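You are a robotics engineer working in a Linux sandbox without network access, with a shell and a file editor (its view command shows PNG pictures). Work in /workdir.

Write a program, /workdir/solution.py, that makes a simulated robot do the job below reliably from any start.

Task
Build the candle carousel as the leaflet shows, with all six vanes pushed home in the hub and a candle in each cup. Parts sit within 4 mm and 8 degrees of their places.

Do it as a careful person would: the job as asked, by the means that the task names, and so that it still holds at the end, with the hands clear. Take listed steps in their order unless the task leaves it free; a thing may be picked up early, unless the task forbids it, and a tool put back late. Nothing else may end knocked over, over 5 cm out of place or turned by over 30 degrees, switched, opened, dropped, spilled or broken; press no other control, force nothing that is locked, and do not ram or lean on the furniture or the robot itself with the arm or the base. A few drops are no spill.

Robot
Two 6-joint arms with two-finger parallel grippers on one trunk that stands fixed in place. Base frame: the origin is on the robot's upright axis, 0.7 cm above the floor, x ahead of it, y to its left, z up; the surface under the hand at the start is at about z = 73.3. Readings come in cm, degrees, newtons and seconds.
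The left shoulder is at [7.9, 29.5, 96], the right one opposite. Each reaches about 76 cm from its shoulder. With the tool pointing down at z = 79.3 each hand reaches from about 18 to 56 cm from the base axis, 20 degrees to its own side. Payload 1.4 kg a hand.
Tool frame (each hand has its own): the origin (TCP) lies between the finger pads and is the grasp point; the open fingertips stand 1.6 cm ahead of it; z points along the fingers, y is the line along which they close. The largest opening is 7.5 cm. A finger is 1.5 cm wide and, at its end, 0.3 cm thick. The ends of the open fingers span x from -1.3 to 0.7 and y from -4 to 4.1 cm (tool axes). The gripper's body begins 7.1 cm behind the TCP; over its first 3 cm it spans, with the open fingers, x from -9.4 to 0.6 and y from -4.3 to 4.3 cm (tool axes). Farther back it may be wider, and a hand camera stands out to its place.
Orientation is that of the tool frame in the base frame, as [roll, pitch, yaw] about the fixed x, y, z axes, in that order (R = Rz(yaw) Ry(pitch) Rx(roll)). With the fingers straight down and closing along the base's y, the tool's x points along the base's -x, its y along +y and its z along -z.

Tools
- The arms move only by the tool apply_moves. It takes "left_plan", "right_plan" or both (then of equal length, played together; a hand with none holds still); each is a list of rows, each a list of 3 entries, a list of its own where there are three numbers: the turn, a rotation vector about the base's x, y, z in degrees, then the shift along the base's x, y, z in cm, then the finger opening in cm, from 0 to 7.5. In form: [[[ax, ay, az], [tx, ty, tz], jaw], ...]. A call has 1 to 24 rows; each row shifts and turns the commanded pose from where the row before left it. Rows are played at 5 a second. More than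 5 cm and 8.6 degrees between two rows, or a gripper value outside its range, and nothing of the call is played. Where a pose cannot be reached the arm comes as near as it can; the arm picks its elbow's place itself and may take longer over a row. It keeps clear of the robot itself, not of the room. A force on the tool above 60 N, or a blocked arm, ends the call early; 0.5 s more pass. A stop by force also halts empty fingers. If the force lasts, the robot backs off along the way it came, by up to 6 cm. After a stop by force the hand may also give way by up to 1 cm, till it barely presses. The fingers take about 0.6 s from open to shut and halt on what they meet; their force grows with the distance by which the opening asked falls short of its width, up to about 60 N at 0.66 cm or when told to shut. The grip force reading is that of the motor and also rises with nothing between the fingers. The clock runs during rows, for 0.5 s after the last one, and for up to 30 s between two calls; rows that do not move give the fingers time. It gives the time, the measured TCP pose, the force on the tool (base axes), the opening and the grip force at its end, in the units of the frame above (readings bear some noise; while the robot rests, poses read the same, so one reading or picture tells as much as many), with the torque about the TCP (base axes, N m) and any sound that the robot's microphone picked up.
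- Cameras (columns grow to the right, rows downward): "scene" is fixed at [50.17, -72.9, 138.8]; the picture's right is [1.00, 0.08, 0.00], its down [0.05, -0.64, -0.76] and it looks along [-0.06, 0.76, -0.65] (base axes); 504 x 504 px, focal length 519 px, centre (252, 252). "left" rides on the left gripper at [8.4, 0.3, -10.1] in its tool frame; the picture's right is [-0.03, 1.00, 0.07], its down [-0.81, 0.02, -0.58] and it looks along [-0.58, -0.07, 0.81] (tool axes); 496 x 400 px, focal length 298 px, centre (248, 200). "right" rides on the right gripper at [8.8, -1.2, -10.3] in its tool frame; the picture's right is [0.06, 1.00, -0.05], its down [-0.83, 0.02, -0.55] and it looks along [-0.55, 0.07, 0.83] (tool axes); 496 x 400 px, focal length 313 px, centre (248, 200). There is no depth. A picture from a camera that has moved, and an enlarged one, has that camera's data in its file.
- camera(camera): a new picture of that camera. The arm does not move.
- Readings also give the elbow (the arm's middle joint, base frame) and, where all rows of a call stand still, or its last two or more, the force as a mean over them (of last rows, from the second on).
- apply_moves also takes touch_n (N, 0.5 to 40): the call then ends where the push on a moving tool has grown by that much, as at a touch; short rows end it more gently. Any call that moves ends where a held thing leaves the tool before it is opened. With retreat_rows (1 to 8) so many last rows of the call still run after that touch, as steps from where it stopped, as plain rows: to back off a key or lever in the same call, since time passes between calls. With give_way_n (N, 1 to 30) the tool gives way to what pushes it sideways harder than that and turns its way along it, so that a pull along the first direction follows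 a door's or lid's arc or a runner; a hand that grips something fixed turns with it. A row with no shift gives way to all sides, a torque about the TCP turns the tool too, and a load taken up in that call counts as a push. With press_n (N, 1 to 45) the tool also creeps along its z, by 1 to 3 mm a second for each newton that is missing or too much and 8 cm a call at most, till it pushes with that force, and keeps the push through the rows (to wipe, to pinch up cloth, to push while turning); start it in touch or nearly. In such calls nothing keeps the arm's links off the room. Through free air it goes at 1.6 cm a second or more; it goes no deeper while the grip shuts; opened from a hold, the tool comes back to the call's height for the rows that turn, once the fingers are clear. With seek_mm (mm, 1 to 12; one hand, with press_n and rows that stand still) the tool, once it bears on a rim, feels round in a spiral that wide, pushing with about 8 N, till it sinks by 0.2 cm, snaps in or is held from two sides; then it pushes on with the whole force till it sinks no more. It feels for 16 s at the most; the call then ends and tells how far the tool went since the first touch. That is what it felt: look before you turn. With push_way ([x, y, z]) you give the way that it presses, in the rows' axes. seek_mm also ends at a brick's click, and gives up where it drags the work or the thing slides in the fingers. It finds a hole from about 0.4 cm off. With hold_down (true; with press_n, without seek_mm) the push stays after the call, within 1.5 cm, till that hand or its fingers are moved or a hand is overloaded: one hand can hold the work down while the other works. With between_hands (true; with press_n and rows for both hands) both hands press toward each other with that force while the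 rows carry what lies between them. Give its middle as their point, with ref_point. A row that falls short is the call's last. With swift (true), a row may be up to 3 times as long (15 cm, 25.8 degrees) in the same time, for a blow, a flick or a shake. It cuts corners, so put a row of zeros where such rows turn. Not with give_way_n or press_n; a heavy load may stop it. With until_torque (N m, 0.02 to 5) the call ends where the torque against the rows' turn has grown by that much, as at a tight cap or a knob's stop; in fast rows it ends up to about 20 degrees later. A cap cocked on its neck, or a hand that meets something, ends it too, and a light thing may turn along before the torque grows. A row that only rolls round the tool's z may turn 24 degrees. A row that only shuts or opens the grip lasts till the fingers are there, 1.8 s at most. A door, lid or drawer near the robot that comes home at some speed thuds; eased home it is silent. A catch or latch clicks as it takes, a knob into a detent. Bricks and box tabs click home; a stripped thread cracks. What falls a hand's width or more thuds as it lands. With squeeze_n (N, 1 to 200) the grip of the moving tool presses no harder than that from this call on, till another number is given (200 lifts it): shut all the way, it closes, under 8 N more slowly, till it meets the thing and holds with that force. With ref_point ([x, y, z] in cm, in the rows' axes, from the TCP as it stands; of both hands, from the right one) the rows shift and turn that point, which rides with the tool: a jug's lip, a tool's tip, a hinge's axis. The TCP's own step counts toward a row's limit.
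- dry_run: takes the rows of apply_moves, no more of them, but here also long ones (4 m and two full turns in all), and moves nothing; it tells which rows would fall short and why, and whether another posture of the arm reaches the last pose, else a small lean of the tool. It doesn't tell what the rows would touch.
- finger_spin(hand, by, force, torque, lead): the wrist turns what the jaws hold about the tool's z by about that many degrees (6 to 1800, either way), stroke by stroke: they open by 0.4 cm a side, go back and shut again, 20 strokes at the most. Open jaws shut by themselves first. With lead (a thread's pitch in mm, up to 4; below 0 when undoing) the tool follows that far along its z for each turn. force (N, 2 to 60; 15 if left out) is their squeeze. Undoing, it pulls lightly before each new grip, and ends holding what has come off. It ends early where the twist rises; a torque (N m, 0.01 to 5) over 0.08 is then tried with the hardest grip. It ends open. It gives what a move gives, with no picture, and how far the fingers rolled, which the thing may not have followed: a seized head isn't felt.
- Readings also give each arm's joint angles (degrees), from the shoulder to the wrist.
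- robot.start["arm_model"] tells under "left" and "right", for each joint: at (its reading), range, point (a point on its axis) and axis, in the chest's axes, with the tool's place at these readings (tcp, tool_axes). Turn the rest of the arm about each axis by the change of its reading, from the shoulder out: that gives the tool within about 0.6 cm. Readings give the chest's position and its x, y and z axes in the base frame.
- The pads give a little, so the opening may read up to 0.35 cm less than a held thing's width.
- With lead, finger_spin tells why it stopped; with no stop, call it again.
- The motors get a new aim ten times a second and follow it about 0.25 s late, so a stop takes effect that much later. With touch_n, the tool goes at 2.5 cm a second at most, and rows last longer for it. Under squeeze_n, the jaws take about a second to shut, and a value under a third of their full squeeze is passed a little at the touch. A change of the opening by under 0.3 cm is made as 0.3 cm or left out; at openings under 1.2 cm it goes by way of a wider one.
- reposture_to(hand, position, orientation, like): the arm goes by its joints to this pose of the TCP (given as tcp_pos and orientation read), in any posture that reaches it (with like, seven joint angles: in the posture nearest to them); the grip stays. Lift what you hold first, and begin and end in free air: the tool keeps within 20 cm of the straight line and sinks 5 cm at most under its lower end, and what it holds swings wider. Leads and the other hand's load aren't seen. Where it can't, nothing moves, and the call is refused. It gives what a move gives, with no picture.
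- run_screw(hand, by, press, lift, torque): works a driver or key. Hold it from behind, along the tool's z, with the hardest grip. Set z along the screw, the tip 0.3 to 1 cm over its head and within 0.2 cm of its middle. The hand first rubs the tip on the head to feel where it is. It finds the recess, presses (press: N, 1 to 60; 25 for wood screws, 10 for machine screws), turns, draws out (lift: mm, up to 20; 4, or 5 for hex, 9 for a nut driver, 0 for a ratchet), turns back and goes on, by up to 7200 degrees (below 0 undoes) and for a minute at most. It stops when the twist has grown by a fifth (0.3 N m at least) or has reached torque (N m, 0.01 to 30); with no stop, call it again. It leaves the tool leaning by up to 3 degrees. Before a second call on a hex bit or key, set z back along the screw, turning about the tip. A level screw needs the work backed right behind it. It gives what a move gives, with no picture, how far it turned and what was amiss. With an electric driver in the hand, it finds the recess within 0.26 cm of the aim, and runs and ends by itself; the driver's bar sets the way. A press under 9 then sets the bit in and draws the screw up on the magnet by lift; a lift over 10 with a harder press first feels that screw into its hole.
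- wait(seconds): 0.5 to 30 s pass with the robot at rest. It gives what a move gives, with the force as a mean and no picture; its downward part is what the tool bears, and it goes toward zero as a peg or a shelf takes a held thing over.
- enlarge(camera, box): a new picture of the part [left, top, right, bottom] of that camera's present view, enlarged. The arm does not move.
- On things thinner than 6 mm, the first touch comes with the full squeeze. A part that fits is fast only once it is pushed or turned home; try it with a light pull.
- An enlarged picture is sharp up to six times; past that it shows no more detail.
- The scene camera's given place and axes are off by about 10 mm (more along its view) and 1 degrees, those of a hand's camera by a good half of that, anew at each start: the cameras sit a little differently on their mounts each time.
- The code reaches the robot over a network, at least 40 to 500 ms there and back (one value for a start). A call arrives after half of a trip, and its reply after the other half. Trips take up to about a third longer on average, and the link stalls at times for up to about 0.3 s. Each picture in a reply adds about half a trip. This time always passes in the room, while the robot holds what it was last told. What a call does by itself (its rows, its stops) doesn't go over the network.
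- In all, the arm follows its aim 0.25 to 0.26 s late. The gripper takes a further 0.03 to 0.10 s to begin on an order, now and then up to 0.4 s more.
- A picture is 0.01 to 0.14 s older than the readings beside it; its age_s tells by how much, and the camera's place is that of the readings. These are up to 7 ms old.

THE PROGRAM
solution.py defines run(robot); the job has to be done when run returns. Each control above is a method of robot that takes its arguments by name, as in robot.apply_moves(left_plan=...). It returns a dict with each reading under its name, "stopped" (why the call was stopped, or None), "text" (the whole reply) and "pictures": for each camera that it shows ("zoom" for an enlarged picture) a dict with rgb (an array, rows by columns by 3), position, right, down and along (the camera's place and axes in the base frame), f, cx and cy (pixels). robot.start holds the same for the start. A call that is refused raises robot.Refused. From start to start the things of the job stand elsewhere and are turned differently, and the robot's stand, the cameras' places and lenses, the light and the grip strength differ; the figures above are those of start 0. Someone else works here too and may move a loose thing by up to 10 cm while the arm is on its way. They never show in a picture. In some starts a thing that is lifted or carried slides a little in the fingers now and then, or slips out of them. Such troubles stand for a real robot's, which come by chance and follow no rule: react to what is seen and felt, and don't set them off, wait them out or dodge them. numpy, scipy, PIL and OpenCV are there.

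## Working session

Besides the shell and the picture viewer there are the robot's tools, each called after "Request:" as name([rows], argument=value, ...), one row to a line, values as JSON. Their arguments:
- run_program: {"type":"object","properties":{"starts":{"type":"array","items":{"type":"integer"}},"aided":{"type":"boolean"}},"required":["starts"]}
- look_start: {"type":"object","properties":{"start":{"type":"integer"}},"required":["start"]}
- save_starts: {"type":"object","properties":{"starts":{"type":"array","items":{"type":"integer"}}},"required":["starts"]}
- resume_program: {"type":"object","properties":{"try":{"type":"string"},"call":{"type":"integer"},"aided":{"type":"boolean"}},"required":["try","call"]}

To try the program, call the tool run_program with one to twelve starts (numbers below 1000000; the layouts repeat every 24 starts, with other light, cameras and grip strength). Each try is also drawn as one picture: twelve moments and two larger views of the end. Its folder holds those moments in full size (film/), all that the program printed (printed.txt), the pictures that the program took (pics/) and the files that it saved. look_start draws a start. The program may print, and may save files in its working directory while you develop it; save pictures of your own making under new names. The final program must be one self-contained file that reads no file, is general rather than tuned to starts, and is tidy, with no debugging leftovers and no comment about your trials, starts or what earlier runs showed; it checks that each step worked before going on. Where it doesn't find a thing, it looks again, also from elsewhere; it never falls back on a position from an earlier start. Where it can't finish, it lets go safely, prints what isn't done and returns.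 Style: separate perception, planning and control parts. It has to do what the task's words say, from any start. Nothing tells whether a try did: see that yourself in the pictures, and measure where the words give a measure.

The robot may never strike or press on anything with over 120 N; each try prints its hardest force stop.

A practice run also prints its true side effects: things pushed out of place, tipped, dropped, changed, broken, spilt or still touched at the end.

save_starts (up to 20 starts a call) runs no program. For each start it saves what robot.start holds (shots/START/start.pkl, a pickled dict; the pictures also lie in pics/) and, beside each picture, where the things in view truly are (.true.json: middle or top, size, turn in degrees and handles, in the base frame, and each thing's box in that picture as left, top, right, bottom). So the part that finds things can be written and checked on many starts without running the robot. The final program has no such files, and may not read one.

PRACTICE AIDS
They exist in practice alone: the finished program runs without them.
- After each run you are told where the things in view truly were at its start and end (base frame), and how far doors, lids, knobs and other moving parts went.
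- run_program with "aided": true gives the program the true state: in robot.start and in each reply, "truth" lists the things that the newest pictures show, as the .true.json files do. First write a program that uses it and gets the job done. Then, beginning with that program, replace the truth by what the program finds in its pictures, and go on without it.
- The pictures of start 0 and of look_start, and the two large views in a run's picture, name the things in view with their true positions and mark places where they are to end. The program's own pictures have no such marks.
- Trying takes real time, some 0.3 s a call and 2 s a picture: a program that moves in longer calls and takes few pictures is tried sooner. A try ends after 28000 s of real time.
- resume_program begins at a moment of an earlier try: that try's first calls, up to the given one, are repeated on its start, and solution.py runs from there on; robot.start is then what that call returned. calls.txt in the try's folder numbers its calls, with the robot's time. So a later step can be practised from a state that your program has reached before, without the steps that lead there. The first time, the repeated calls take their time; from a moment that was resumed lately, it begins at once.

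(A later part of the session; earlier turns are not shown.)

```bash
cd /workdir; cat src/k_job.py
```

```text
PINCH = np.array([-0.2, 0, 0.9])  # about where the fingers bear on what they hold


class Hands:
    """The moves of the two hands, each checked by the cameras."""

    def __init__(self, robot):
        self.world = World(robot.start)
        self.belief = self.world.belief
        self.eyes = Eyes(robot, self.world)
        self.servos = {arm: Servo(robot, self.world, arm) for arm in self.world.arms}
        self.seats = leaflet()

    @property
    def hub_seat(self):
        return next(seat for seat in self.seats if seat.kind == "hub")

    def go(self, arm, q, opening=None, alone=True):
        """Take a free way to a posture; if the arm works alone, the other one makes way."""
        other, servo = self.world.other(arm), self.servos[arm]

        def move():
            postures = Space(self.world, arm, max(opening or 0, arm.opening), other.q).route(q)
            servo.jaw = opening or servo.jaw
            servo.glide(postures)

        if alone:
            self.make_way(arm, q)
        try:
            move()
        except NoWay:
            if not alone:
                raise
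            self.park(other)
            move()

    def park(self, arm):
        if travel(parked(arm) - arm.q) > 3:
            self.go(arm, parked(arm), alone=False)

    def make_way(self, arm, q):
        if crowded(self.world, arm, q):
            self.park(self.world.other(arm))

    def aim_camera(self, arm, *wanted):
        """Bring a hand's camera to a viewpoint, if there is one."""
        q = viewpoint(self.world, arm, *wanted)
        if q is not None and travel(q - arm.q) > 4:
            self.go(arm, q, None if self.world.held_by(arm) else 7.5, alone=False)
        return q is not None

    def watch_carousel(self, arm, height, *sights):
        target = np.r_[self.world.base.pose[:2, 3], height]
        self.aim_camera(arm, target, -35 * arm.outward, 30, 42, *sights)

    def observe(self, arm, part, guides):
        """See from two sides how a part stands to those that it is to meet."""
        things, beside = [*guides, part], self.world.other(arm).camera
        seen = [self.eyes.look(camera, *things, margin=0.7) for camera in (arm.camera, beside)]
        if seen[1][-1] is False and part.parent is arm.tool:
            seen[1][-1] = self.eyes.find_in_hand(arm, part, beside)
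        if not (seen[0][-1] and seen[1][-1]):
            seen.append(self.eyes.look(self.world.overview, *things, margin=0.7, least=0.68))
        for thing, votes in zip(things, zip(*seen)):
            thing.astray = False in votes[:2] and votes.count(False) > votes.count(True)
        if part.astray or all(guide.astray for guide in guides):
            raise Trouble(f"the {part.kind} or its seat is not where it should be")

    def sees(self, arm, part):
        """Whether a hand sees the part that it is to grip; two hands also see each other."""
        other = self.world.other(arm)
        if part.parent is not other.tool:
            return self.eyes.look(arm.camera, part)[0]
        offered = self.eyes.look(other.camera, part, arm.tool, margin=0.5)
        return any(self.eyes.look(arm.camera, other.tool, part) + offered[1:]) and offered[0]

    def jostled(self, part, amount=1.0):
        """Allow for a held part having slid in the fingers."""
        self.belief.loosen(part, amount * np.array((0.2, 0.03, 0.2, 1, 2, 1)), PINCH)

    def nudged(self, amount=1.0, touched=()):
        """Allow for the base having slid on the board, and for touched parts to lean on it."""
        self.belief.loosen(self.world.base, amount * np.array((0.2, 0.2, 0, 0, 0, 1)))
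        for part in touched:
            if part.parent is self.world.base:
                self.belief.loosen(part, amount * np.array((0, 0, 0, 1, 1, 0)))

    def close_on(self, arm, part, grasp, away=None, alone=False):
        """Come at a part from the direction `away`, or else along the fingers, and grip it."""
        servo, place, planned = self.servos[arm], part.pose, part.pose @ grasp.local
        away = -planned[:3, 2] if away is None else away
        all_round_alike = SYMMETRIES[part.kind] is ROUND and grasp.hold.facing is None

        def goal(back=0.0):
            now = spun_like(part.pose, place) if all_round_alike else part.pose
            return shift(*back * away) @ now @ grasp.local

        def strain():
            return Space(self.world, arm, grasp.opening, None, [part]).strain(goal()[None], -0.4)[0]

        def check():
            if not self.sees(arm, part):
                part.astray = True
                raise Trouble(f"the {part.kind} is not where it was")
            if alone and (length(gap(planned, goal()) / (1, 1, 1, 12, 12, 12)) > 1.3
                          or strain() > foreseen + 25):
                raise Trouble(f"the {part.kind} has moved")

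        foreseen = strain()
        self.world.tried.append(planned)
        if alone:
            self.make_way(arm, arm.joints_for(planned))
        self.go(arm, arm.joints_for(goal(5)), grasp.opening, alone)
        self.belief.loosen(part, (0.3, 0.3, 0.1, 1, 1, 3), apply(part.local, SHAPES[part.kind].middle))
        check()
        before, weights = 2.2 if part.parent.kind == "tool" else 1.5, np.diag([6, 6, 6, 0.3, 0.3, 0.3])
        servo.straight(goal(before))
        check()
        servo.steer(goal(before), grasp.pinch, weights / max(grasp.play, 1.5)
                    @ block_diag(np.eye(3) - 0.7 * np.outer(away, away), np.eye(3)), 5)
        servo.straight(goal())
        servo.steer(goal(), grasp.pinch, weights)
        check()
        servo.steer(goal(), grasp.pinch, weights)
        self.report("grasping", arm.tool, goal())
        if length(gap(arm.tool.pose, goal())[:3]) > 0.7:
            raise Trouble(f"the fingers do not get to the {part.kind}")
        servo.grip(0, squeeze_n=40 if alone else 200)
        arm.grasp = grasp
        if not self.grips(arm):
            raise Trouble(f"the fingers did not close on the {part.kind}")
        self.belief.attach(part, arm.tool)
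        self.belief.loosen(part, (0.1, 0.2, 0.1, 3, 2, 3), grasp.pinch)

    @staticmethod
    def grips(arm):
        return -0.5 < arm.opening - arm.grasp.width < 0.3

    def confirm_held(self, arm, part):
        if not self.grips(arm) or self.eyes.look(arm.camera, part)[0] is False:
            raise Trouble(f"the {part.kind} is not in the hand as it was")

    def back_off(self, arm):
        """Open the fingers a little and draw them back."""
        servo = self.servos[arm]
        if servo.jaw == 0:
            servo.grip(min(max(arm.opening, arm.grasp.width) + 1.6, 7.5))
        for distance in (5, 3, 1.5):
            if arm.room(arm.joints_for(arm.tool.pose @ shift(z=-distance))) > 0:
                with suppress(NoWay):
                    servo.straight(arm.tool.pose @ shift(z=-distance), 1.5)
                    break

    def let_go(self, arm, part, onto):
        self.belief.attach(part, onto)
        self.belief.loosen(part, (0.15, 0.15, 0.2, 1, 1, 2))
        self.back_off(arm)

    def pick_up(self, arm, part, grasp):
        self.close_on(arm, part, grasp, overhead(part.pose @ grasp.local), alone=True)
        lifted = shift(z=3.5) @ arm.tool.pose
        self.servos[arm].straight(lifted)
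        if gap(arm.tool.pose, lifted)[2] > 2.5:
            self.let_go(arm, part, self.world.board)
            raise Trouble(f"the {part.kind} does not come free")
        if not (self.grips(arm) and self.eyes.find_in_hand(arm, part, arm.camera)):
            self.confirm_held(arm, part)

    def put_down(self, arm, part):
        tool = plan_rest(self.world, arm, part)
        self.go(arm, arm.joints_for(shift(z=4) @ tool))
        self.servos[arm].straight(tool)
        self.let_go(arm, part, self.world.board)
        part.astray = True

    def hand_over(self, giver, part, grasps):
        """Pass a part to the other hand, which takes it with one of the given grasps."""
        taker = self.world.other(giver)
        plan = partial(plan_meeting, self.world, giver, part,
                       replace(giver.grasp, local=inverse(part.local)))
        meeting = plan(replace(grasps, play=3.5), 1.0) or plan(grasps, 1.0) or plan(grasps, 0.3)
        if not meeting:
            raise Trouble(f"the hands find no place to pass the {part.kind}")
        self.world.tried.append(giver.tool_at(meeting[0]))
        self.go(giver, meeting[0])
        self.jostled(part, 2)
        self.confirm_held(giver, part)
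        self.close_on(taker, part, meeting[1])
        self.back_off(giver)
        self.confirm_held(taker, part)

    def push(self, arm, tool, point, force, shake=1.5, anchor=None):
        """Bear on a pose with a force; the other hand, if at an `anchor`, bears against it."""
        servo, other = self.servos[arm], self.servos[self.world.other(arm)]
        way, partner = unit(force + 1e-6), None
        amount = min(length(force), servo.strength(point, way))
        if anchor is not None:
            contact = apply(inverse(other.arm.tool.pose) @ arm.tool.pose, point)
            amount = min(amount, other.strength(contact, way))
            partner = other, other.pushing(anchor, contact, -amount * (way + 0.1 * Z), shake / 2)
        servo.play(servo.pushing(tool, point, amount * way, shake), partner, rehearse=amount > 0)

    def enter(self, arm, part, mouth, way, guides, twist):
        """Bring the held part's origin to the pose `mouth()` and a little way through it."""
        servo = self.servos[arm]

        def goal(back):
            return shift(*-back * way) @ mouth() @ inverse(part.local)

        def short():
            return (mouth() - part.pose)[:3, 3] @ way

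        def aside():
            return length(np.cross((mouth() - part.pose)[:3, 3], way))

        turning = 0.2 * np.eye(3) + twist * np.outer(way, way)
        for _ in range(4):
            servo.straight(goal(0.8))
            servo.steer(goal(0.7), part.local[:3, 3], np.diag([3, 3, 3, 1, 1, 0.5]))
            for back in (0.25, -0.4):
                self.jostled(part, 0.2)
                self.observe(arm, part, guides)
                arcs = servo.jacobian(part.local[:3, 3])[:3].T
                joint = np.abs(unit(arcs[:3]) @ way).argmax()
                across = np.eye(3) - np.outer(arcs[joint], way) / (arcs[joint] @ way)
                servo.steer(goal(0), part.local[:3, 3], block_diag(18 * across, turning))
                step = max(short() - back, 0) / (arcs[joint] @ way)
                servo.glide([arm.q + step * np.eye(6)[joint]], 0.4)
                self.report(f"at {back}", part, mouth())
            if short() > -0.25 or aside() > 0.4:
                self.push(arm, goal(-0.4), part.local[:3, 3], 1.5 * way)
                self.jostled(part)
                self.nudged(1, guides)
                self.observe(arm, part, guides)
                self.report("shaken", part, mouth())
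            # A vane's tenon fits so tightly that it goes no farther than its bevel without force.
            most_short, most_aside = (0.15, 0.25) if part.kind == "vane" else (-0.1, 0.1)
            if short() < most_short and aside() < (0.5 if short() < -0.25 else most_aside):
                return
        raise Trouble(f"the {part.kind} does not go in")

    def start_in(self, arm, part, seat, home):
        """Carry a held part to its seat and start it there, turned about as in the pose `home`."""
        world, way = self.world, seat.direction(self.world)

        def place(back=0.0):
            return shift(*-back * way) @ seat.nearest(world, home)

        def on_shaft():
            return pose(place()[:3, :3], world.points(world.the("turntable"), SHAFT_TOP * Z))

        def on_posts():
            a, b = (world.points(post, POST_TOP * Z) for post in world.of_kind("post"))
            askew = wrap(heading(b - a) - heading(place()[:3, 0]), 180)
            return pose(rot(askew * Z) @ place()[:3, :3], (a + b) / 2)

        mouths = [(lambda: place(world.scale * seat.depth), world.of_kind(seat.host),
                   0.3 * (part.kind == "vane"))]
        if part.kind == "bridge":
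            mouths = [(on_shaft, world.of_kind("turntable") + world.of_kind("post"), 0.5),
                      (on_posts, world.of_kind("post"), 2)]
        mouth, guides, _ = mouths[0]
        world.tried.append(home @ inverse(part.local))
        self.go(arm, arm.joints_for(shift(*-1.5 * way) @ mouth() @ inverse(part.local)),
                alone=part.kind != "vane")
        if part.kind != "vane":
            screens = [each for each in (arm.tool, *world.parts) if each not in (part, *guides)]
            self.watch_carousel(world.other(arm), home[2, 3], (mouth()[:3, 3], part.pose[:3, 3]), screens)
        self.jostled(part, 2)
        self.nudged(0.7, guides)
        self.observe(arm, part, guides)
        try:
            for mouth, guides, twist in mouths:
                self.enter(arm, part, mouth, way, guides, twist)
        except Trouble:
            self.draw_out(arm, part, seat)
            raise
        seat.part = part

    def draw_out(self, arm, part, seat):
        """Draw a part back from a seat that it has not entered; if it sticks, it has after all."""
        world, seat.part = self.world, None
        distance = world.scale * seat.depth + 1.5 - seat.errors(world, part)[0]
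        self.servos[arm].straight(shift(*-distance * seat.direction(world)) @ arm.tool.pose)
        seat.part = part if seat.engages(world, part) else None

    def gauge(self, arm, seat):
        """The errors of a started part, as the cameras see them."""
        seat.confine(self.world)
        self.observe(arm, seat.part, self.world.of_kind(seat.host))
        return seat.errors(self.world, seat.part)

    def press(self, arm, seat, force, anchor):
        """Push a started part toward its home, and return its errors as then seen."""
        world, part = self.world, seat.part
        self.push(arm, seat.nearest(world, part.pose) @ inverse(part.local), part.local[:3, 3],
                  force * seat.direction(world), anchor=anchor)
        self.jostled(part)
        if anchor is None:
            self.nudged(1, world.of_kind(seat.host))
        else:
            self.jostled(world.held_by(world.other(arm)), 0.5)
        self.belief.loosen(arm.tool, force / 40 * np.array([0.3, 0.3, 0.3, 1, 1, 1]))
        errors = self.gauge(arm, seat)
        self.report(f"pushed {force} {errors}", part, seat.nearest(world, part.pose))
        return errors

    def press_home(self, arm, seat, forces, anchor=None):
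        """Press with one force after the other, and once more when the part is home. Returns the
        greatest force that was too little."""
        too_little, arrived = 0, False
        try:
            for force in forces:
                short, _, askew = self.press(arm, seat, force, anchor)
                outside = force > 22 and not seat.engages(self.world, seat.part)
                if outside or askew > 12 or (arrived and short < 0.2):
< truncated lines 317-339 >
...          self.report(f"swung {angle}", hub, end)
            if seat:
                return seat
            self.leave_hub(holder)
        raise Trouble("the hub does not turn round")

    def lean(self):
        """How far the hub stands beside the base's axis."""
        return gap(self.world.base.pose, self.world.the("hub").pose)[:3] * (1, 1, 0)

    def leave_hub(self, holder):
        """Let go of the hub. The shaft has leant to go along with it, and may now sway back."""
        turntable = self.world.the("turntable")
        self.nudged(2, [turntable])
        self.let_go(holder, self.hub_seat.part, turntable)
        self.hub_seat.confine(self.world)
        self.nudged(1.5, [turntable])

    def report(self, what, part, seat):
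        pass


# ----------------------------------------------------------------------------------------
# The job.
# ----------------------------------------------------------------------------------------

class Job(Hands):
    """Builds the carousel seat by seat, and takes stock anew when a step goes wrong."""

    def __init__(self, robot):
        super().__init__(robot)
        self.vane_force = 8
        self.straightenings = 0

    def wake(self):
        """Raise and park the arms, and find how the cameras sit on the hands."""
        for arm, servo in self.servos.items():
            raised, views = np.r_[arm.q[0], parked(arm)[1:]], []
            for q, opening in zip(np.linspace(raised, parked(arm), 3), (2, 4.5, 7.5)):
                servo.jaw = opening
                servo.glide([q])
                views.append((self.eyes.snap(arm.camera), arm.opening))
            self.eyes.locate_camera(arm, views)

    def survey(self):
        """Find all parts, and calibrate each arm by views of them from several sides."""
        world = self.world
        self.eyes.review(world.overview)
        for arm, pan in itertools.product(world.arms, (-30, -5, -55)):
            if not world.base:
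                self.servos[arm].glide([np.r_[pan * arm.outward, parked(arm)[1:]]])
                self.eyes.review(arm.camera)
                self.servos[arm].glide([parked(arm)])
        if not world.base:
            raise Trouble("the base is not to be seen")
        for arm in world.arms:
            for where in ((0, 50, 48), (30, 60, 38), (-30, 60, 38), (0, 65, 28)):
                if self.aim_camera(arm, world.middle(world.base), *where):
                    self.eyes.review(arm.camera, seek=False)
            self.watch_carousel(arm, world.middle(world.base)[2])
        self.search(world.middle(world.base))

    def search(self, near):
        """Look for missing parts, beginning at a point and going on all over the work area."""
        world = self.world
        spots = block((29, 52), (-42, -18, 6, 28, 48), (world.board.pose[2, 3],))
        spots = [np.r_[near[:2], spots[0, 2]], *spots[np.argsort(length(spots - near))]]
        for count, spot in enumerate(spots):
            if count % 4 == 0 and self.eyes.missing():
                self.eyes.review(world.overview)
            if not self.eyes.missing():
                return
            arm = world.arms[int(spot[1] < world.base.pose[1, 3])]
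            self.park(world.other(arm))
            if self.aim_camera(arm, spot, 0, 65, 36):
                self.eyes.review(arm.camera)

    def fetch(self, seat):
        """Get a part for the seat into a hand that can seat it, and return that hand's arm."""
        world = self.world
        for _ in range(4):
            held = [part for part in map(world.held_by, world.arms) if part]
            parts = held or ([seat.part] if seat.part else world.loose())
            parts = [part for part in parts if part.kind == seat.kind]
            plan = plan_fetch(world, parts, seat)
            if not plan:
                self.empty_hands()
                for part in parts:
                    part.astray = True
                raise Trouble(f"there is no way to grasp a {seat.kind}")
            if plan.part is seat.part:
                self.close_on(plan.arm, plan.part, plan.grasp, alone=True)
            elif not held:
                self.pick_up(plan.arm, plan.part, plan.grasp)
            if plan.relay:
                self.hand_over(plan.arm, plan.part, plan.relay)
                return world.other(plan.arm)
            if not plan.staged:
                return plan.arm
            self.put_down(plan.arm, plan.part)
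        raise Trouble(f"no hand can take a {seat.kind} to its seat")

    def fit_from_above(self, seat):
        world = self.world
        arm = self.fetch(seat)
        part = world.held_by(arm)
        if not seat.part:
            self.eyes.find_base(world.overview)
            cost, home = plan_home(world, arm, part, replace(arm.grasp, local=inverse(part.local)), seat)
            if not np.isfinite(cost):
                raise Trouble(f"the {part.kind} can't be seated as it is held")
            self.start_in(arm, part, seat, home)
        self.press_home(arm, seat, (3, 9, 14, 20, 28))
        self.let_go(arm, part, world.the(seat.host))
        self.nudged(0.5, world.of_kind(seat.host))
        self.verify(arm, seat)

    def fit_vane(self, seat):
        world = self.world
        if seat.part:
            arm, seats = world.arms[0], [seat]
            blade = next(HOLDS["vane"][0].grasps("vane", world.scale))
            grasp = replace(blade, local=blade.local[0])
        else:
            arm, seats = self.fetch(seat), [each for each in self.seats if not each.part]
            grasp = replace(arm.grasp, local=inverse(world.held_by(arm).local))
        holder = world.other(arm)
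        self.eyes.find_base(world.overview)
        station = plan_station(world, arm, grasp)[1]
        if not station:
            raise Trouble("the hands can't meet at the hub")
        self.go(arm, arm.joints_for(station.standby))
        seat = self.turn_hub(holder, station, seats)
        if seat.part:
            turned = length(rotvec(inverse(station.standby) @ seat.part.pose @ blade.local))
            self.close_on(arm, seat.part, replace(blade, local=blade.local[turned.argmin()]))
        else:
            self.start_in(arm, world.held_by(arm), seat, world.held_by(arm).pose)
        forces = range(max(self.vane_force - 6, 8), 51, 6)
        too_little = self.press_home(arm, seat, forces, holder.tool.pose)
        self.vane_force = min(too_little, 26)
        self.let_go(arm, seat.part, world.the("hub"))
        self.leave_hub(holder)
        self.verify(arm, seat)

    def verify(self, arm, seat):
        """Check a part that has been let go."""
        self.gauge(arm, seat)
        self.report(f"released {seat.errors(self.world, seat.part)}", seat.part, seat.nearest(self.world, seat.part.pose))
        seat.presses += 1
        seat.judge(self.world)
        if not seat.done:
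            raise Trouble(f"the {seat.kind} is not home")

    def straighten(self):
        """Bring the hub over the base's middle, so that the shaft and the posts stand upright."""
        world, hub = self.world, self.hub_seat.part
        self.straightenings += 1
        arm = self.fetch(self.hub_seat)
        self.watch_carousel(world.other(arm), hub.pose[2, 3] - 10)
        for _ in range(4):
            self.jostled(hub, 0.5)
            self.nudged()
            self.observe(arm, hub, [world.base])
            upright = pose(rot(heading(hub.pose[:3, 0]) * Z), hub.pose[:3, 3] - self.lean())
            self.report("straightening", hub, upright)
            if length(self.lean()) < 0.1:
                break
            self.servos[arm].steer(upright @ inverse(hub.local), hub.local[:3, 3],
                                   np.diag([15, 15, 6, 0.4, 0.4, 0.2]))
        self.leave_hub(arm)

    def empty_hands(self):
        for arm in self.world.arms:
            if self.world.held_by(arm):
                self.put_down(arm, self.world.held_by(arm))

    def next_seat(self):
        """The first seat still to be done; of one kind, those with a started part come first."""
        waiting = [seat for seat in self.seats if not seat.done]
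        return min(waiting, key=lambda seat: (seat.kind != waiting[0].kind, not seat.part), default=None)

    def trace(self, arm, part):
        """See where a part is that has left a hand, be it in a seat."""
        world = self.world
        places = [seat.nearest(world, part.pose) for seat in self.seats if seat.kind == part.kind
                  and not seat.part and length(seat.errors(world, part)[:2]) < 7]
        part.astray = not self.eyes.regain(self.eyes.snap(arm.camera), arm.camera, part,
                                           [part.pose, *places])

    def free_hands(self):
        """Let go of all but a part that is being carried and is surely still held."""
        world = self.world
        for arm in sorted(world.arms, key=lambda arm: world.held_by(arm) in world.of_kind("hub")):
            part = world.held_by(arm)
            seat = next((seat for seat in self.seats if part and seat.part is part), None)
            if seat and not seat.done and self.grips(arm) and not seat.engages(world, part):
                self.draw_out(arm, part, seat)
            if not part:
                if self.servos[arm].jaw == 0 or Space(world, arm, arm.opening, None).clearance(
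                        arm.q[None])[0, 0] < 1.5:
                    self.back_off(arm)
            elif seat is self.hub_seat and seat.done:
                self.leave_hub(arm)
            elif seat and seat.part:
                self.let_go(arm, part, world.the(seat.host))
                with suppress(Trouble):
                    self.verify(arm, seat)
            elif not self.grips(arm):
                self.let_go(arm, part, world.board)
                self.trace(arm, part)
            else:
                part.astray = not self.eyes.find_in_hand(arm, part, arm.camera)
        for arm in world.arms:
            if world.held_by(arm) and world.held_by(arm).astray:
                self.put_down(arm, world.held_by(arm))

    def take_stock(self, thorough):
        """Find again what has moved or got lost."""
        world = self.world
        self.free_hands()
        near = world.middle(world.base)
        for part in world.loose():
            if part.astray:
                near = world.middle(part)
                world.forget(part)
        self.eyes.find_board()
        if self.eyes.find_base(world.overview) is False or thorough or any(
                part.astray for part in world.parts):
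            self.inspect()
        self.search(near)
        due = self.next_seat()
        for seat in [seat for seat in self.seats if due and seat.kind == due.kind]:
            if seat.part and not seat.done and not seat.engages(world, seat.part):
                self.belief.attach(seat.part, world.board)
                seat.vacate()
            for part in world.loose(seat.kind):
                if not seat.part and seat.engages(world, part):
                    seat.part = part
                    self.belief.attach(part, world.the(seat.host))

    def question(self, seat):
        """Allow for a part having moved in its seat."""
        self.belief.loosen(seat.part, (0.4, 0.4, 0.2, 1.5, 1.5, 1.5))
        seat.confine(self.world)

    def inspect(self):
        """Look the carousel over from both sides, and note which parts aren't home after all."""
        world, seats = self.world, [seat for seat in self.seats if seat.part]
        sightings, lost = {seat: [False] * seat.part.astray for seat in seats}, []
        self.nudged()
        for seat in seats:
            self.question(seat)
        for arm in world.arms:
            if not world.held_by(arm) and self.aim_camera(arm, world.points(world.base, 10 * Z),
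                                                          -25 * arm.outward, 35, 40):
                lost.append(self.eyes.find_base(arm.camera) is False)
                corners = [world.points(part, SHAPES[part.kind].corners)
                           for part in (world.base, *(seat.part for seat in seats))]
                view = self.eyes.snap(arm.camera, surroundings(np.vstack(corners), 1.5))
                self.eyes.find_turns(view, arm.camera)
                for seat in seats:
                    sightings[seat].append(self.eyes.match(view, arm.camera, seat.part))
        if all(lost) and self.eyes.find_base(world.overview) is False:
            raise Trouble("the base is not to be seen")
        for part in world.parts:
            part.astray = False
        for seat, seen in sightings.items():
            self.report(f"inspected {seen} {seat.errors(world, seat.part)}", seat.part, seat.part.pose)
            if any(other.kind == seat.lock for other in seats):
                continue
            if not seat.holds(world) or False in seen:
                self.question(seat)
                seen += [self.eyes.look(camera, world.the(seat.host), seat.part)[1]
                         for camera in (*(arm.camera for arm in world.arms), world.overview)]
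                self.report(f"reinspected {seen} {seat.errors(world, seat.part)}", seat.part, seat.part.pose)
            seat.judge(world)
            if seen.count(False) > 1 + seen.count(True):
                world.forget(seat.part)
                seat.vacate()

    def step(self):
        """Do the next thing that is to be done; False if all is done and has been checked."""
        if self.next_seat() is None:
            self.inspect()
        seat = self.next_seat()
        if seat:
            (self.fit_vane if seat.kind == "vane" else self.fit_from_above)(seat)
        elif length(self.lean()) > 0.25 and self.straightenings < 3:
            self.straighten()
        else:
            return False
        self.world.tried.clear()
        return True

    def build(self):
        setbacks = 0
        for _ in range(4 * len(self.seats)):
            try:
                if setbacks:
                    self.take_stock(thorough=setbacks % 3 == 0)
                if not self.step():
                    return
                setbacks = 0
            except Trouble as trouble:
                setbacks += 1
                print(f"Setback: {trouble}.")
                if setbacks > 7:
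                    return

    def withdraw(self):
        """Let go of everything and take the hands well clear."""
        for action in (self.free_hands, self.empty_hands,
                       *(partial(self.park, arm) for arm in self.world.arms * 2)):
            with suppress(Trouble):
                action()


def run(robot):
    job = Job(robot)
    try:
        job.wake()
        job.survey()
    except Trouble as trouble:
        print(f"Setback: {trouble}.")
    if job.world.base:
        job.build()
        job.withdraw()
    undone = [seat.kind for seat in job.seats if not (seat.done and seat.holds(job.world))]
    print("Not in place: " + ", ".join(undone) + "." if undone else "The carousel is built.")
```

```bash
cd /workdir; ls runs/034_start255; cat tools/sm.sh tools/lg.sh; grep -n "Setback" runs/034_start255/log.txt | head -40; wc -l runs/034_start255/log.txt
```

```text
calls.txt
ck
film
film.png
log.txt
o
pics
printed.txt
solution.py
#!/bin/bash
# usage: sm.sh run from to : one line per step
awk -v a=${2:-0} -v b=${3:-99999} '$1>=a && $1<=b' /workdir/runs/$1/log.txt | grep -E "\* [a-z]+ (pushed|released)|TROUBLE|TAKE|CHECKPOINT before|grip 0 |RESULT|FORGET|TEXT" | sed -E 's/^([0-9]+) [0-9]+s +/\1 /; s/\[.(step|take_stock).*//; s/ +/ /g; s/\[ /[/g; s/ \]/]/g; s/^[0-9]+ \* [a-z]+ pushed ([0-9]+) \[([-0-9.]+) .*/\1N:\2/; s/\] \[.*/]/; s/^[0-9]+ \* [a-z]+ released/rel/; s/^([0-9]+) CHECKPOINT before ([a-z]+).*/--\1 \2/; s/cost [0-9.]+ //; s/ (yaw -?[0-9]+) .*/ \1/; s/^[0-9]+ grip 0 ([0-9.]+) .*/g\1/; s/TAKE (.)[a-z]+ /\1:/; s/\.[0-9]+([] ].*tilt)/\1/; s/\.[0-9]+([] ].*tilt)/\1/; s/ tilt / t/; s/ yaw / y/' | tr '\n' ';' | sed 's/--/\n/g' | cut -c1-420; echo
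#!/bin/bash
# usage: lg.sh run from to [regex-exclude]   compact log between call numbers
awk -v a=$2 -v b=$3 '$1>=a && $1<=b' /workdir/runs/$1/log.txt | sed -E 's/^([0-9]+) [0-9]+s +/\1 /; s/ base \[[^]]*\] F.*//; s/ +/ /g; s/\[ /[/g; s/ \]/]/g; s/ err \[.*//' | grep -vE "${4:-^$}" | cut -c1-170
2189 runs/034_start255/log.txt
```

```bash
cd /workdir; sed -n 312,345p src/k_job.py; cat src/j_drive.py
```

```text
        try:
            for force in forces:
                short, _, askew = self.press(arm, seat, force, anchor)
                outside = force > 22 and not seat.engages(self.world, seat.part)
                if outside or askew > 12 or (arrived and short < 0.2):
                    break
                arrived = short < 0.2
                too_little = too_little if arrived else force
        finally:
            drift = pose() if anchor is None else anchor @ inverse(self.world.other(arm).tool.pose)
            self.push(arm, drift @ arm.tool.pose, PINCH, np.zeros(3), 0, anchor)
        if not seat.engages(self.world, seat.part):
            raise Trouble(f"the {seat.kind} does not go in")
        return too_little

    def turn_hub(self, holder, station, seats):
        """Take hold of the hub and turn it until one of the seats faces the station."""
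        hub = self.world.the("hub")
        for _ in range(7):
            grasp, angle, seat = plan_stroke(self.world, holder, station, seats)
            self.close_on(holder, hub, grasp)
            self.confirm_held(holder, hub)
            start = hub.pose
            angle += wrap(station.facing - heading(start[:3, 0]) - angle, 60)
            end = pose(rot((heading(start[:3, 0]) + angle) * Z), start[:3, 3] - self.lean())
            self.servos[holder].follow([holder.joints_for(between(start, end, share) @ inverse(hub.local))
                                        for share in eased(int(abs(angle) / 4) + 2)])
            self.report(f"swung {angle}", hub, end)
            if seat:
                return seat
            self.leave_hub(holder)
        raise Trouble("the hub does not turn round")

    def lean(self):
# ----------------------------------------------------------------------------------------
# Control: the joints are springs with friction, so all commands are worked out per joint.
# ----------------------------------------------------------------------------------------

FRICTION = np.array([0.25, 1.15, 0.85, 0.85, 0.6, 0.55])  # degrees by which a joint trails
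FINEST = np.array([0.25, 0.25, 0.25, 0.07, 0.07, 0.15])  # the least step worth trying
FLEX = 0.075  # the share of a joint's lead by which its link bends besides
MOST_LEAD = 24.0  # beyond this, the robot takes the arm for blocked


def eased(count):
    """Shares of a way, up to the whole, that start and end gently."""
    return (1 - np.cos(np.linspace(0, np.pi, count + 1)[1:])) / 2


class Servo:
    """Commands one arm and keeps track of how far its joints trail the command."""

    def __init__(self, robot, world, arm):
        self.robot, self.world, self.arm = robot, world, arm
        self.sent = arm.kinematics.forward(arm.q)
        self.jaw = 7.5
        self.lead = np.array([-FRICTION, FRICTION])  # going down, going up

    @property
    def slack(self):
        """The lead at which the joints push neither way."""
        return self.lead.mean(0)

    def lead_for(self, direction):
        return self.slack + direction * (self.lead[1] - self.lead[0]) / 2

    def rows(self, commands):
        low, high = self.arm.kinematics.limits.T
        rows = []
        for q in np.clip(commands, low + (0.5, 0.5, 8, 0.5, 0.5, 0.5), high - 0.5):
            step = gap(self.sent, self.arm.kinematics.forward(q))
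            step /= max(1, length(step[:3]) / 4.9, length(step[3:]) / 8.5)
            self.sent = nudge(self.sent, step)
            rows.append([step[3:].tolist(), step[:3].tolist(), float(self.jaw)])
        return rows

    def play(self, commands, partner=None, rehearse=False, **options):
        """Send joint commands; `partner` is the other servo with as many commands of its own."""
        plans = [(self, commands)] + [partner] * bool(partner)
        for first in range(0, len(commands), 24):
            sent = {servo: servo.sent for servo, _ in plans}
            rows = {f"{servo.arm.side}_plan": servo.rows(plan[first:first + 24])
                    for servo, plan in plans}
            try:
                if rehearse and "fall short" in self.robot.dry_run(**rows)["text"]:
                    raise NoWay("it would fall short")
                reply = self.robot.apply_moves(**rows, **options)
            except (NoWay, self.robot.Refused) as reason:
                for servo in sent:
                    servo.sent = sent[servo]
                raise NoWay(f"a move can't be made ({reason})") from reason
            stopped = reply["stopped"] or "out of reach" in reply["text"]
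            for arm in self.world.arms:
                arm.flex = arm.flex * (not stopped)
                arm.read(reply)
            if stopped:
                for servo, _ in plans:
                    servo.sent = servo.arm.kinematics.forward(servo.arm.q + servo.slack)
                raise Trouble(f"the {self.arm.side} arm was stopped on its way")

    def grip(self, opening, **options):
        self.jaw = opening
        self.play([self.arm.q + self.slack] * 4, **options)

    def glide(self, postures, pace=3.0):
        """Move through free air by way of the postures, at most `pace` cm in a row."""
        path = [self.arm.q]
        for q in postures:
            change = q - path[-1]
            count = max(travel(change) / pace, length([change[1:4].sum(), *change[[0, 4, 5]]]) / 6)
            path += list(path[-1] + np.outer(eased(int(1.4 * count) + 1), change))
        self.follow(path[1:])
        for joint in np.flatnonzero(np.abs(change) > 1.2):
            self.lead[int(change[joint] > 0), joint] += 0.3 * np.clip((q - self.arm.q)[joint], -2, 2)

    def follow(self, path):
        """Pass through one posture in each row."""
        trailing, commands = self.arm.q, []
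        for q in (*path, path[-1], path[-1]):
            trailing = np.clip(trailing, q - 0.1, q + 0.1)
            commands.append(q + self.lead_for((q - trailing) / 0.1))
        self.play(commands + [path[-1] + self.slack], rehearse=True)

    def straight(self, tool, pace=1.0):
        """Move the tool to a nearby pose."""
        self.glide([self.arm.joints_for(tool)], pace)

    def jacobian(self, point):
        return self.arm.kinematics.jacobian(self.arm.q + self.arm.linkage.offsets, point)

    def steer(self, goal, point, weights, tries=10):
        """Tap the joints along until the weighted error of a point of the tool is under one."""
        boost, aim = np.ones(6), self.arm.q
        for _ in range(tries):
            error = weights @ gap(self.arm.tool.pose @ shift(*point), goal @ shift(*point))
            if length(error) < 1:
                return True
            slopes, used = weights @ self.jacobian(point), np.ones(6)
            for _ in range(3):
                a = slopes * used
                change = np.linalg.solve(a.T @ a + np.diag((4 * FINEST)**2), a.T @ error)
                used = np.abs(change) > FINEST
            if not used.any() or boost.max() > 1.9:
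                return not used.any()
            before, way = self.arm.q, np.sign(change) * used
            aim = np.where(used, before + change, aim)
            tap = aim + 0.5 * change * used + self.lead_for(1.15 * boost * way)
            self.play([tap, tap, aim + self.slack])
            share = (self.arm.q - before)[used] / change[used]
            boost[used] *= 1 + 0.15 * np.clip(1 - share, -1.5, 1)
        return False

    def strength(self, point, way):
        """The greatest force that a point of the tool can exert in a direction."""
        return MOST_LEAD / np.abs(deflection(self.arm, self.arm.q, point, way)).max()

    def pushing(self, tool, point, force, shake, rows=8):
        """Commands that aim at a pose and bear on it with a force, shaking off the friction."""
        load = deflection(self.arm, self.arm.q, point, force)
        self.arm.flex = FLEX * load
        start = self.arm.kinematics.solve(self.sent)
        end = self.arm.joints_for(tool) + self.arm.flex + load + self.slack
        k = np.arange(1, rows + 1)[:, None]
        wobble = np.sin(np.radians(90 * k + np.array([45, 45, 225, 135, 45, 135]))) * 2**0.5
        ramp = np.minimum(k / (0.6 * rows), 1)
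        return [*(start + (end - start) * ramp + shake * FRICTION * wobble), end]
```

```bash
cd /workdir; tools/sm.sh 034_start255 0 | cut -c1-600; grep -n TROUBLE runs/034_start255/log.txt | cut -c1-260
```

```text
98 FORGET candle [72. 1.75 74.85];99 FORGET candle [50.67 -7.58 74.76];107 FORGET candle [59.67 40.58 76.11];108 FORGET candle [58.75 40.34 76.74];
109 turntable;109 l:turntable [50 26 83.41] t20 y-9;g0.5;126 TEXT stopped in row 8 (left hand): the held thing left the tool; the commanded pose is now the measured one ['stopped in row 8 (left hand): the held thing left the tool; the commanded pose is now the measured one'];126 TROUBLE the left arm was stopped on its way ;130 FORGET turntable [47.68 13.45 90.03];140 FORGET post [54.35 36.97 82.49];
160 turntable;160 l:turntable [55 28 76.72] t9 y-114;g1.4;181 r:turntable [43 12 85.99] t69 y-185;g0.46;3N:-0.02;9N:-0.;rel [-0.01 0.01 0.29];
264 candle;264 l:candle [32 45 77.02] t15 y-13;g1.56;3N:-0.07;9N:-0.03;rel [0.03 0.03 1.29];
331 candle;331 l:candle [30 48 76.11] t10 y35;g1.56;3N:-0.1;9N:-0.09;rel [0.04 0.01 1.92];
396 candle;396 l:candle [61 49 76.21] t29 y16;g1.6;3N:0.09;442 TROUBLE the candle does not go in ;
447 candle;452 TROUBLE the candle or its seat is not where it should be ;
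460 candle;461 TEXT dry left hand would fall short: row 5, 8, 9, 10, 11, 12, 13 (row 5: the arm would meet the robot's body; short by 0.6 cm and 0.0 degrees; another posture of the arm reaches the last pose);466 TEXT dry left hand would fall short: row 9, 10, 11, 12, 13 (row 9: the arm would meet the robot's body; short by 0.8 cm and 1.0 degrees; another posture of the arm reaches the last pose);466 TROUBLE a move ca
475 candle;3N:0.06;9N:0.07;rel [0.02 0.01 1.82];
532 candle;532 l:post [54 42 82.67] t85 y-13;g1.48;563 l:candle [57 40 76.71] t37 y13;568 TROUBLE the candle has moved ;568 FORGET post [38.93 -3.78 78.5];575 FORGET candle [57.91 39.87 76.84];587 FORGET candle [19.84 1.55 77.44];594 FORGET candle [18.63 -1.1 76.79];595 FORGET candle [16.15 -10.79 75.7];596 FORGET candle [32.02 -8.26 77.83];613 FORGET candle [59.54 40.64 76.14];614 FORGET candle [60.48 40.94 74.88];6
616 candle;616 l:candle [58 40 76.1] t35 y14;621 TROUBLE the candle is not where it was ;621 FORGET candle [58.79 40.57 76.1];
631 candle;631 l:candle [57 40 76.77] t53 y-71;636 TROUBLE the candle is not where it was ;638 FORGET candle [57.08 40.06 76.77];
662 candle;662 l:candle [57 40 76.6] t48 y-251;g1.58;3N:0.17;9N:0.2;rel [-0.13 0.03 1.48];
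735 post;735 l:post [53 36 82.75] t20 y-2;g1.48;3N:-0.;9N:0.03;rel [-0. 0.01 0.28];
791 post;791 l:post [39 -5 75.39] t15 y-118;g1.52;3N:0.82;9N:0.58;14N:0.06;20N:0.09;rel [0.05 0.02 0.57];
939 bridge;939 l:bridge [29 5 75.28] t6 y-85;948 TROUBLE the bridge has moved ;
950 bridge;950 l:bridge [28 5 75.17] t11 y-70;g2.38;3N:0.04;9N:0.03;rel [0.02 0.02 0.82];
1025 hub;1025 l:hub [38 32 77.06] t10 y-22;g1.4;3N:-0.01;9N:-0.01;rel [-0.01 0.01 0.17];
1087 vane;1087 r:vane [32 -21 76.53] t0 y-94;g0.94;1111 l:vane [26 -21 88.27] t69 y-108;g0.1;1141 r:hub [37 12 95.11] t65 y35;g4.78;8N:0.31;14N:0.;20N:0.;rel [0. 0.03 4.16];
1205 vane;1205 r:vane [50 -10 76.51] t5 y-87;g0.96;1236 l:vane [44 -9 87.84] t41 y51;g0.08;1261 r:hub [36 12 95.2] t65 y5;g4.76;8N:0.05;14N:0.06;rel [0.01 0.02 1.94];
1329 vane;1329 r:vane [26 -9 75.29] t4 y-216;1330 TEXT dry right hand would fall short: row 24 (row 24: the arm would meet the robot's body; short by 0.5 cm and 2.0 degrees; no clear posture reaches the last pose from here; it does with the tool turned by [-12.0, 9.0, 0.0] degrees about the base axes);1333 TEXT dry right hand would fall short: row 24 (row 24: the arm would meet the robot's body; short by 0.5 cm and 2
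1335 vane;1335 r:vane [26 -9 75.29] t22 y-36;1341 TEXT dry right hand would fall short: row 3, 4, 5 (row 3: the arm would meet the robot's body; short by 0.3 cm and 0.0 degrees; no clear posture reaches the last pose from here; it does with the tool turned by [-2.0, 14.0, -3.0] degrees about the base axes);1341 TROUBLE a move can't be made (it would fall short) ;
1343 vane;1343 r:vane [49 -22 76.47] t6 y86;g0.96;1366 l:vane [41 -21 87.49] t83 y-76;g0.1;1397 r:hub [36 12 95.13] t66 y4;g4.78;8N:0.06;14N:0.05;rel [0.05 0.02 1.87];
1473 vane;1473 r:vane [26 -9 75.27] t12 y-217;1476 TEXT dry right hand would fall short: row 5, 6 (row 5: the arm would meet the robot's body; short by 2.1 cm and 0.0 degrees; no clear posture reaches the last pose from here; it does with the tool turned by [-3.0, 15.0, -2.0] degrees about the base axes);1479 TEXT dry right hand would fall short: row 2, 3 (row 2: the arm would meet the robot's body; short by 1.8 cm a
1481 vane;1481 r:vane [26 -9 75.27] t7 y-37;1490 TEXT dry right hand would fall short: row 2, 3 (row 2: the arm would meet the robot's body; short by 0.3 cm and 0.0 degrees; another posture of the arm reaches the last pose);1490 TROUBLE a move can't be made (it would fall short) ;
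1494 vane;1494 r:vane [26 -9 75.22] t11 y-216;1497 TEXT dry right hand would fall short: row 12, 13, 14 (row 12: the arm would meet the robot's body; short by 0.8 cm and 4.0 degrees; no clear posture reaches the last pose from here; it does with the tool turned by [-3.0, 15.0, -1.0] degrees about the base axes);1498 TEXT dry right hand would fall short: row 10, 11, 12 (row 10: the arm would meet the robot's body; sho
1510 vane;1510 r:vane [26 -9 75.23] t41 y-37;1513 TEXT dry right hand would fall short: row 16, 17 (row 16: the arm would meet the robot's body; short by 1.4 cm and 0.0 degrees; no clear posture reaches the last pose from here; it does with the tool turned by [9.0, 12.0, 0.0] degrees about the base axes);1518 TEXT dry right hand would fall short: row 12, 13 (row 12: the arm would meet the robot's body; short by 1.7 c
1520 vane;1520 r:vane [41 -12 75.35] t10 y49;g1.08;1545 l:vane [45 -8 88.99] t44 y-12;g0.12;1580 r:hub [36 12 95.15] t67 y5;g4.76;8N:0.07;14N:0.06;rel [0.06 0.01 2.09];
1654 vane;1654 r:vane [26 -9 75.21] t16 y-217;1657 TEXT dry right hand would fall short: row 6, 7, 8 (row 6: the arm would meet the robot's body; short by 1.2 cm and 0.0 degrees; no clear posture reaches the last pose from here; it does with the tool turned by [-2.0, 15.0, -2.0] degrees about the base axes);1662 TEXT dry right hand would fall short: row 5, 6, 7 (row 5: the arm would meet the robot's body; short by 1.
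1664 vane;1664 r:vane [26 -9 75.21] t7 y-37;1673 TEXT dry right hand would fall short: row 3 (row 3: the arm would meet the robot's body; short by 0.4 cm and 0.0 degrees; another posture of the arm reaches the last pose);1673 TROUBLE a move can't be made (it would fall short) ;
1677 vane;1677 r:vane [26 -9 75.22] t16 y-217;1680 TEXT dry right hand would fall short: row 11, 12, 13, 14 (row 11: the arm would meet the robot's body; short by 1.0 cm and 7.0 degrees; no clear posture reaches the last pose from here; it does with the tool turned by [-2.0, 15.0, -2.0] degrees about the base axes);1681 TEXT dry right hand would fall short: row 8, 9, 10, 11, 12 (row 8: the arm would meet the robot's 
1693 vane;1693 r:vane [26 -9 75.22] t46 y-37;1696 TEXT dry right hand would fall short: row 17, 18 (row 17: the arm would meet the robot's body; short by 1.5 cm and 0.0 degrees; no clear posture reaches the last pose from here; it does with the tool turned by [-1.0, 26.0, -15.0] degrees about the base axes);1701 TEXT dry right hand would fall short: row 13, 14, 15 (row 13: the arm would meet the robot's body; short b
1703 vane;1703 r:vane [26 -9 75.22] t15 y-217;1709 TEXT dry right hand would fall short: row 4, 5 (row 4: the arm would meet the robot's body; short by 0.7 cm and 0.0 degrees; no clear posture reaches the last pose from here; it does with the tool turned by [-12.0, 8.0, 4.0] degrees about the base axes);1709 TROUBLE a move can't be made (it would fall short) ;
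1713 vane;1713 r:vane [26 -9 75.21] t4 y-37;g0.92;1733 l:vane [43 14 98.79] t54 y3;g0.08;1759 r:hub [35 11 95.16] t70 y5;g4.78;8N:0.06;14N:0.07;rel [0.05 0.02 1.];
1832 vane;1832 r:vane [39 -29 75.34] t9 y-261;g0.96;1852 l:vane [33 -21 88.52] t61 y-107;g0.1;1884 r:hub [36 12 95.27] t67 y6;g4.76;8N:0.06;14N:0.05;rel [0.06 0.01 1.67];
1951 end;1969 RESULT built;

273:126 213s TROUBLE the left arm was stopped on its way ['step', 'fit_from_above', 'start_in', 'go', 'move', '<lambda>', 'glide', 'follow', 'play']
592:442 858s TROUBLE the candle does not go in ['step', 'fit_from_above', 'press_home']
609:452 898s TROUBLE the candle or its seat is not where it should be ['step', 'fit_from_above', 'start_in', 'observe']
630:466 983s TROUBLE a move can't be made (it would fall short) ['step', 'fit_from_above', 'fetch', 'hand_over', 'go', 'move', '<lambda>', 'glide', 'follow', 'play']
720:568 1272s TROUBLE the candle has moved ['step', 'fit_from_above', 'fetch', 'pick_up', '<lambda>', 'close_on', 'check']
855:621 1363s TROUBLE the candle is not where it was ['step', 'fit_from_above', 'fetch', 'pick_up', '<lambda>', 'close_on', 'check']
886:636 1388s TROUBLE the candle is not where it was ['step', 'fit_from_above', 'fetch', 'pick_up', '<lambda>', 'close_on', 'check']
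1151:948 2046s TROUBLE the bridge has moved ['step', 'fit_from_above', 'fetch', 'pick_up', '<lambda>', 'close_on', 'check']
1500:1333 2930s TROUBLE a move can't be made (it would fall short) ['step', 'fit_vane', 'fetch', 'pick_up', '<lambda>', 'close_on', 'go', 'move', '<lambda>', 'glide', 'follow', 'play']
1510:1341 2951s TROUBLE a move can't be made (it would fall short) ['step', 'fit_vane', 'fetch', 'pick_up', '<lambda>', 'close_on', 'straight', '<lambda>', 'glide', 'follow', 'play']
1634:1479 3347s TROUBLE a move can't be made (it would fall short) ['step', 'fit_vane', 'fetch', 'pick_up', '<lambda>', 'close_on', 'go', 'move', '<lambda>', 'glide', 'follow', 'play']
1647:1490 3373s TROUBLE a move can't be made (it would fall short) ['step', 'fit_vane', 'fetch', 'pick_up', '<lambda>', 'close_on', 'straight', '<lambda>', 'glide', 'follow', 'play']
1657:1498 3398s TROUBLE a move can't be made (it would fall short) ['step', 'fit_vane', 'fetch', 'pick_up', '<lambda>', 'close_on', 'go', 'move', '<lambda>', 'glide', 'follow', 'play']
1711:1518 3443s TROUBLE a move can't be made (it would fall short) ['step', 'fit_vane', 'fetch', 'pick_up', '<lambda>', 'close_on', 'go', 'move', '<lambda>', 'glide', 'follow', 'play']
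1828:1662 3847s TROUBLE a move can't be made (it would fall short) ['step', 'fit_vane', 'fetch', 'pick_up', '<lambda>', 'close_on', 'go', 'move', '<lambda>', 'glide', 'follow', 'play']
1841:1673 3872s TROUBLE a move can't be made (it would fall short) ['step', 'fit_vane', 'fetch', 'pick_up', '<lambda>', 'close_on', 'straight', '<lambda>', 'glide', 'follow', 'play']
1851:1681 3895s TROUBLE a move can't be made (it would fall short) ['step', 'fit_vane', 'fetch', 'pick_up', '<lambda>', 'close_on', 'go', 'move', '<lambda>', 'glide', 'follow', 'play']
1907:1701 3941s TROUBLE a move can't be made (it would fall short) ['step', 'fit_vane', 'fetch', 'pick_up', '<lambda>', 'close_on', 'go', 'move', '<lambda>', 'glide', 'follow', 'play']
1917:1709 3970s TROUBLE a move can't be made (it would fall short) ['step', 'fit_vane', 'fetch', 'pick_up', '<lambda>', 'close_on', 'straight', '<lambda>', 'glide', 'follow', 'play']
```

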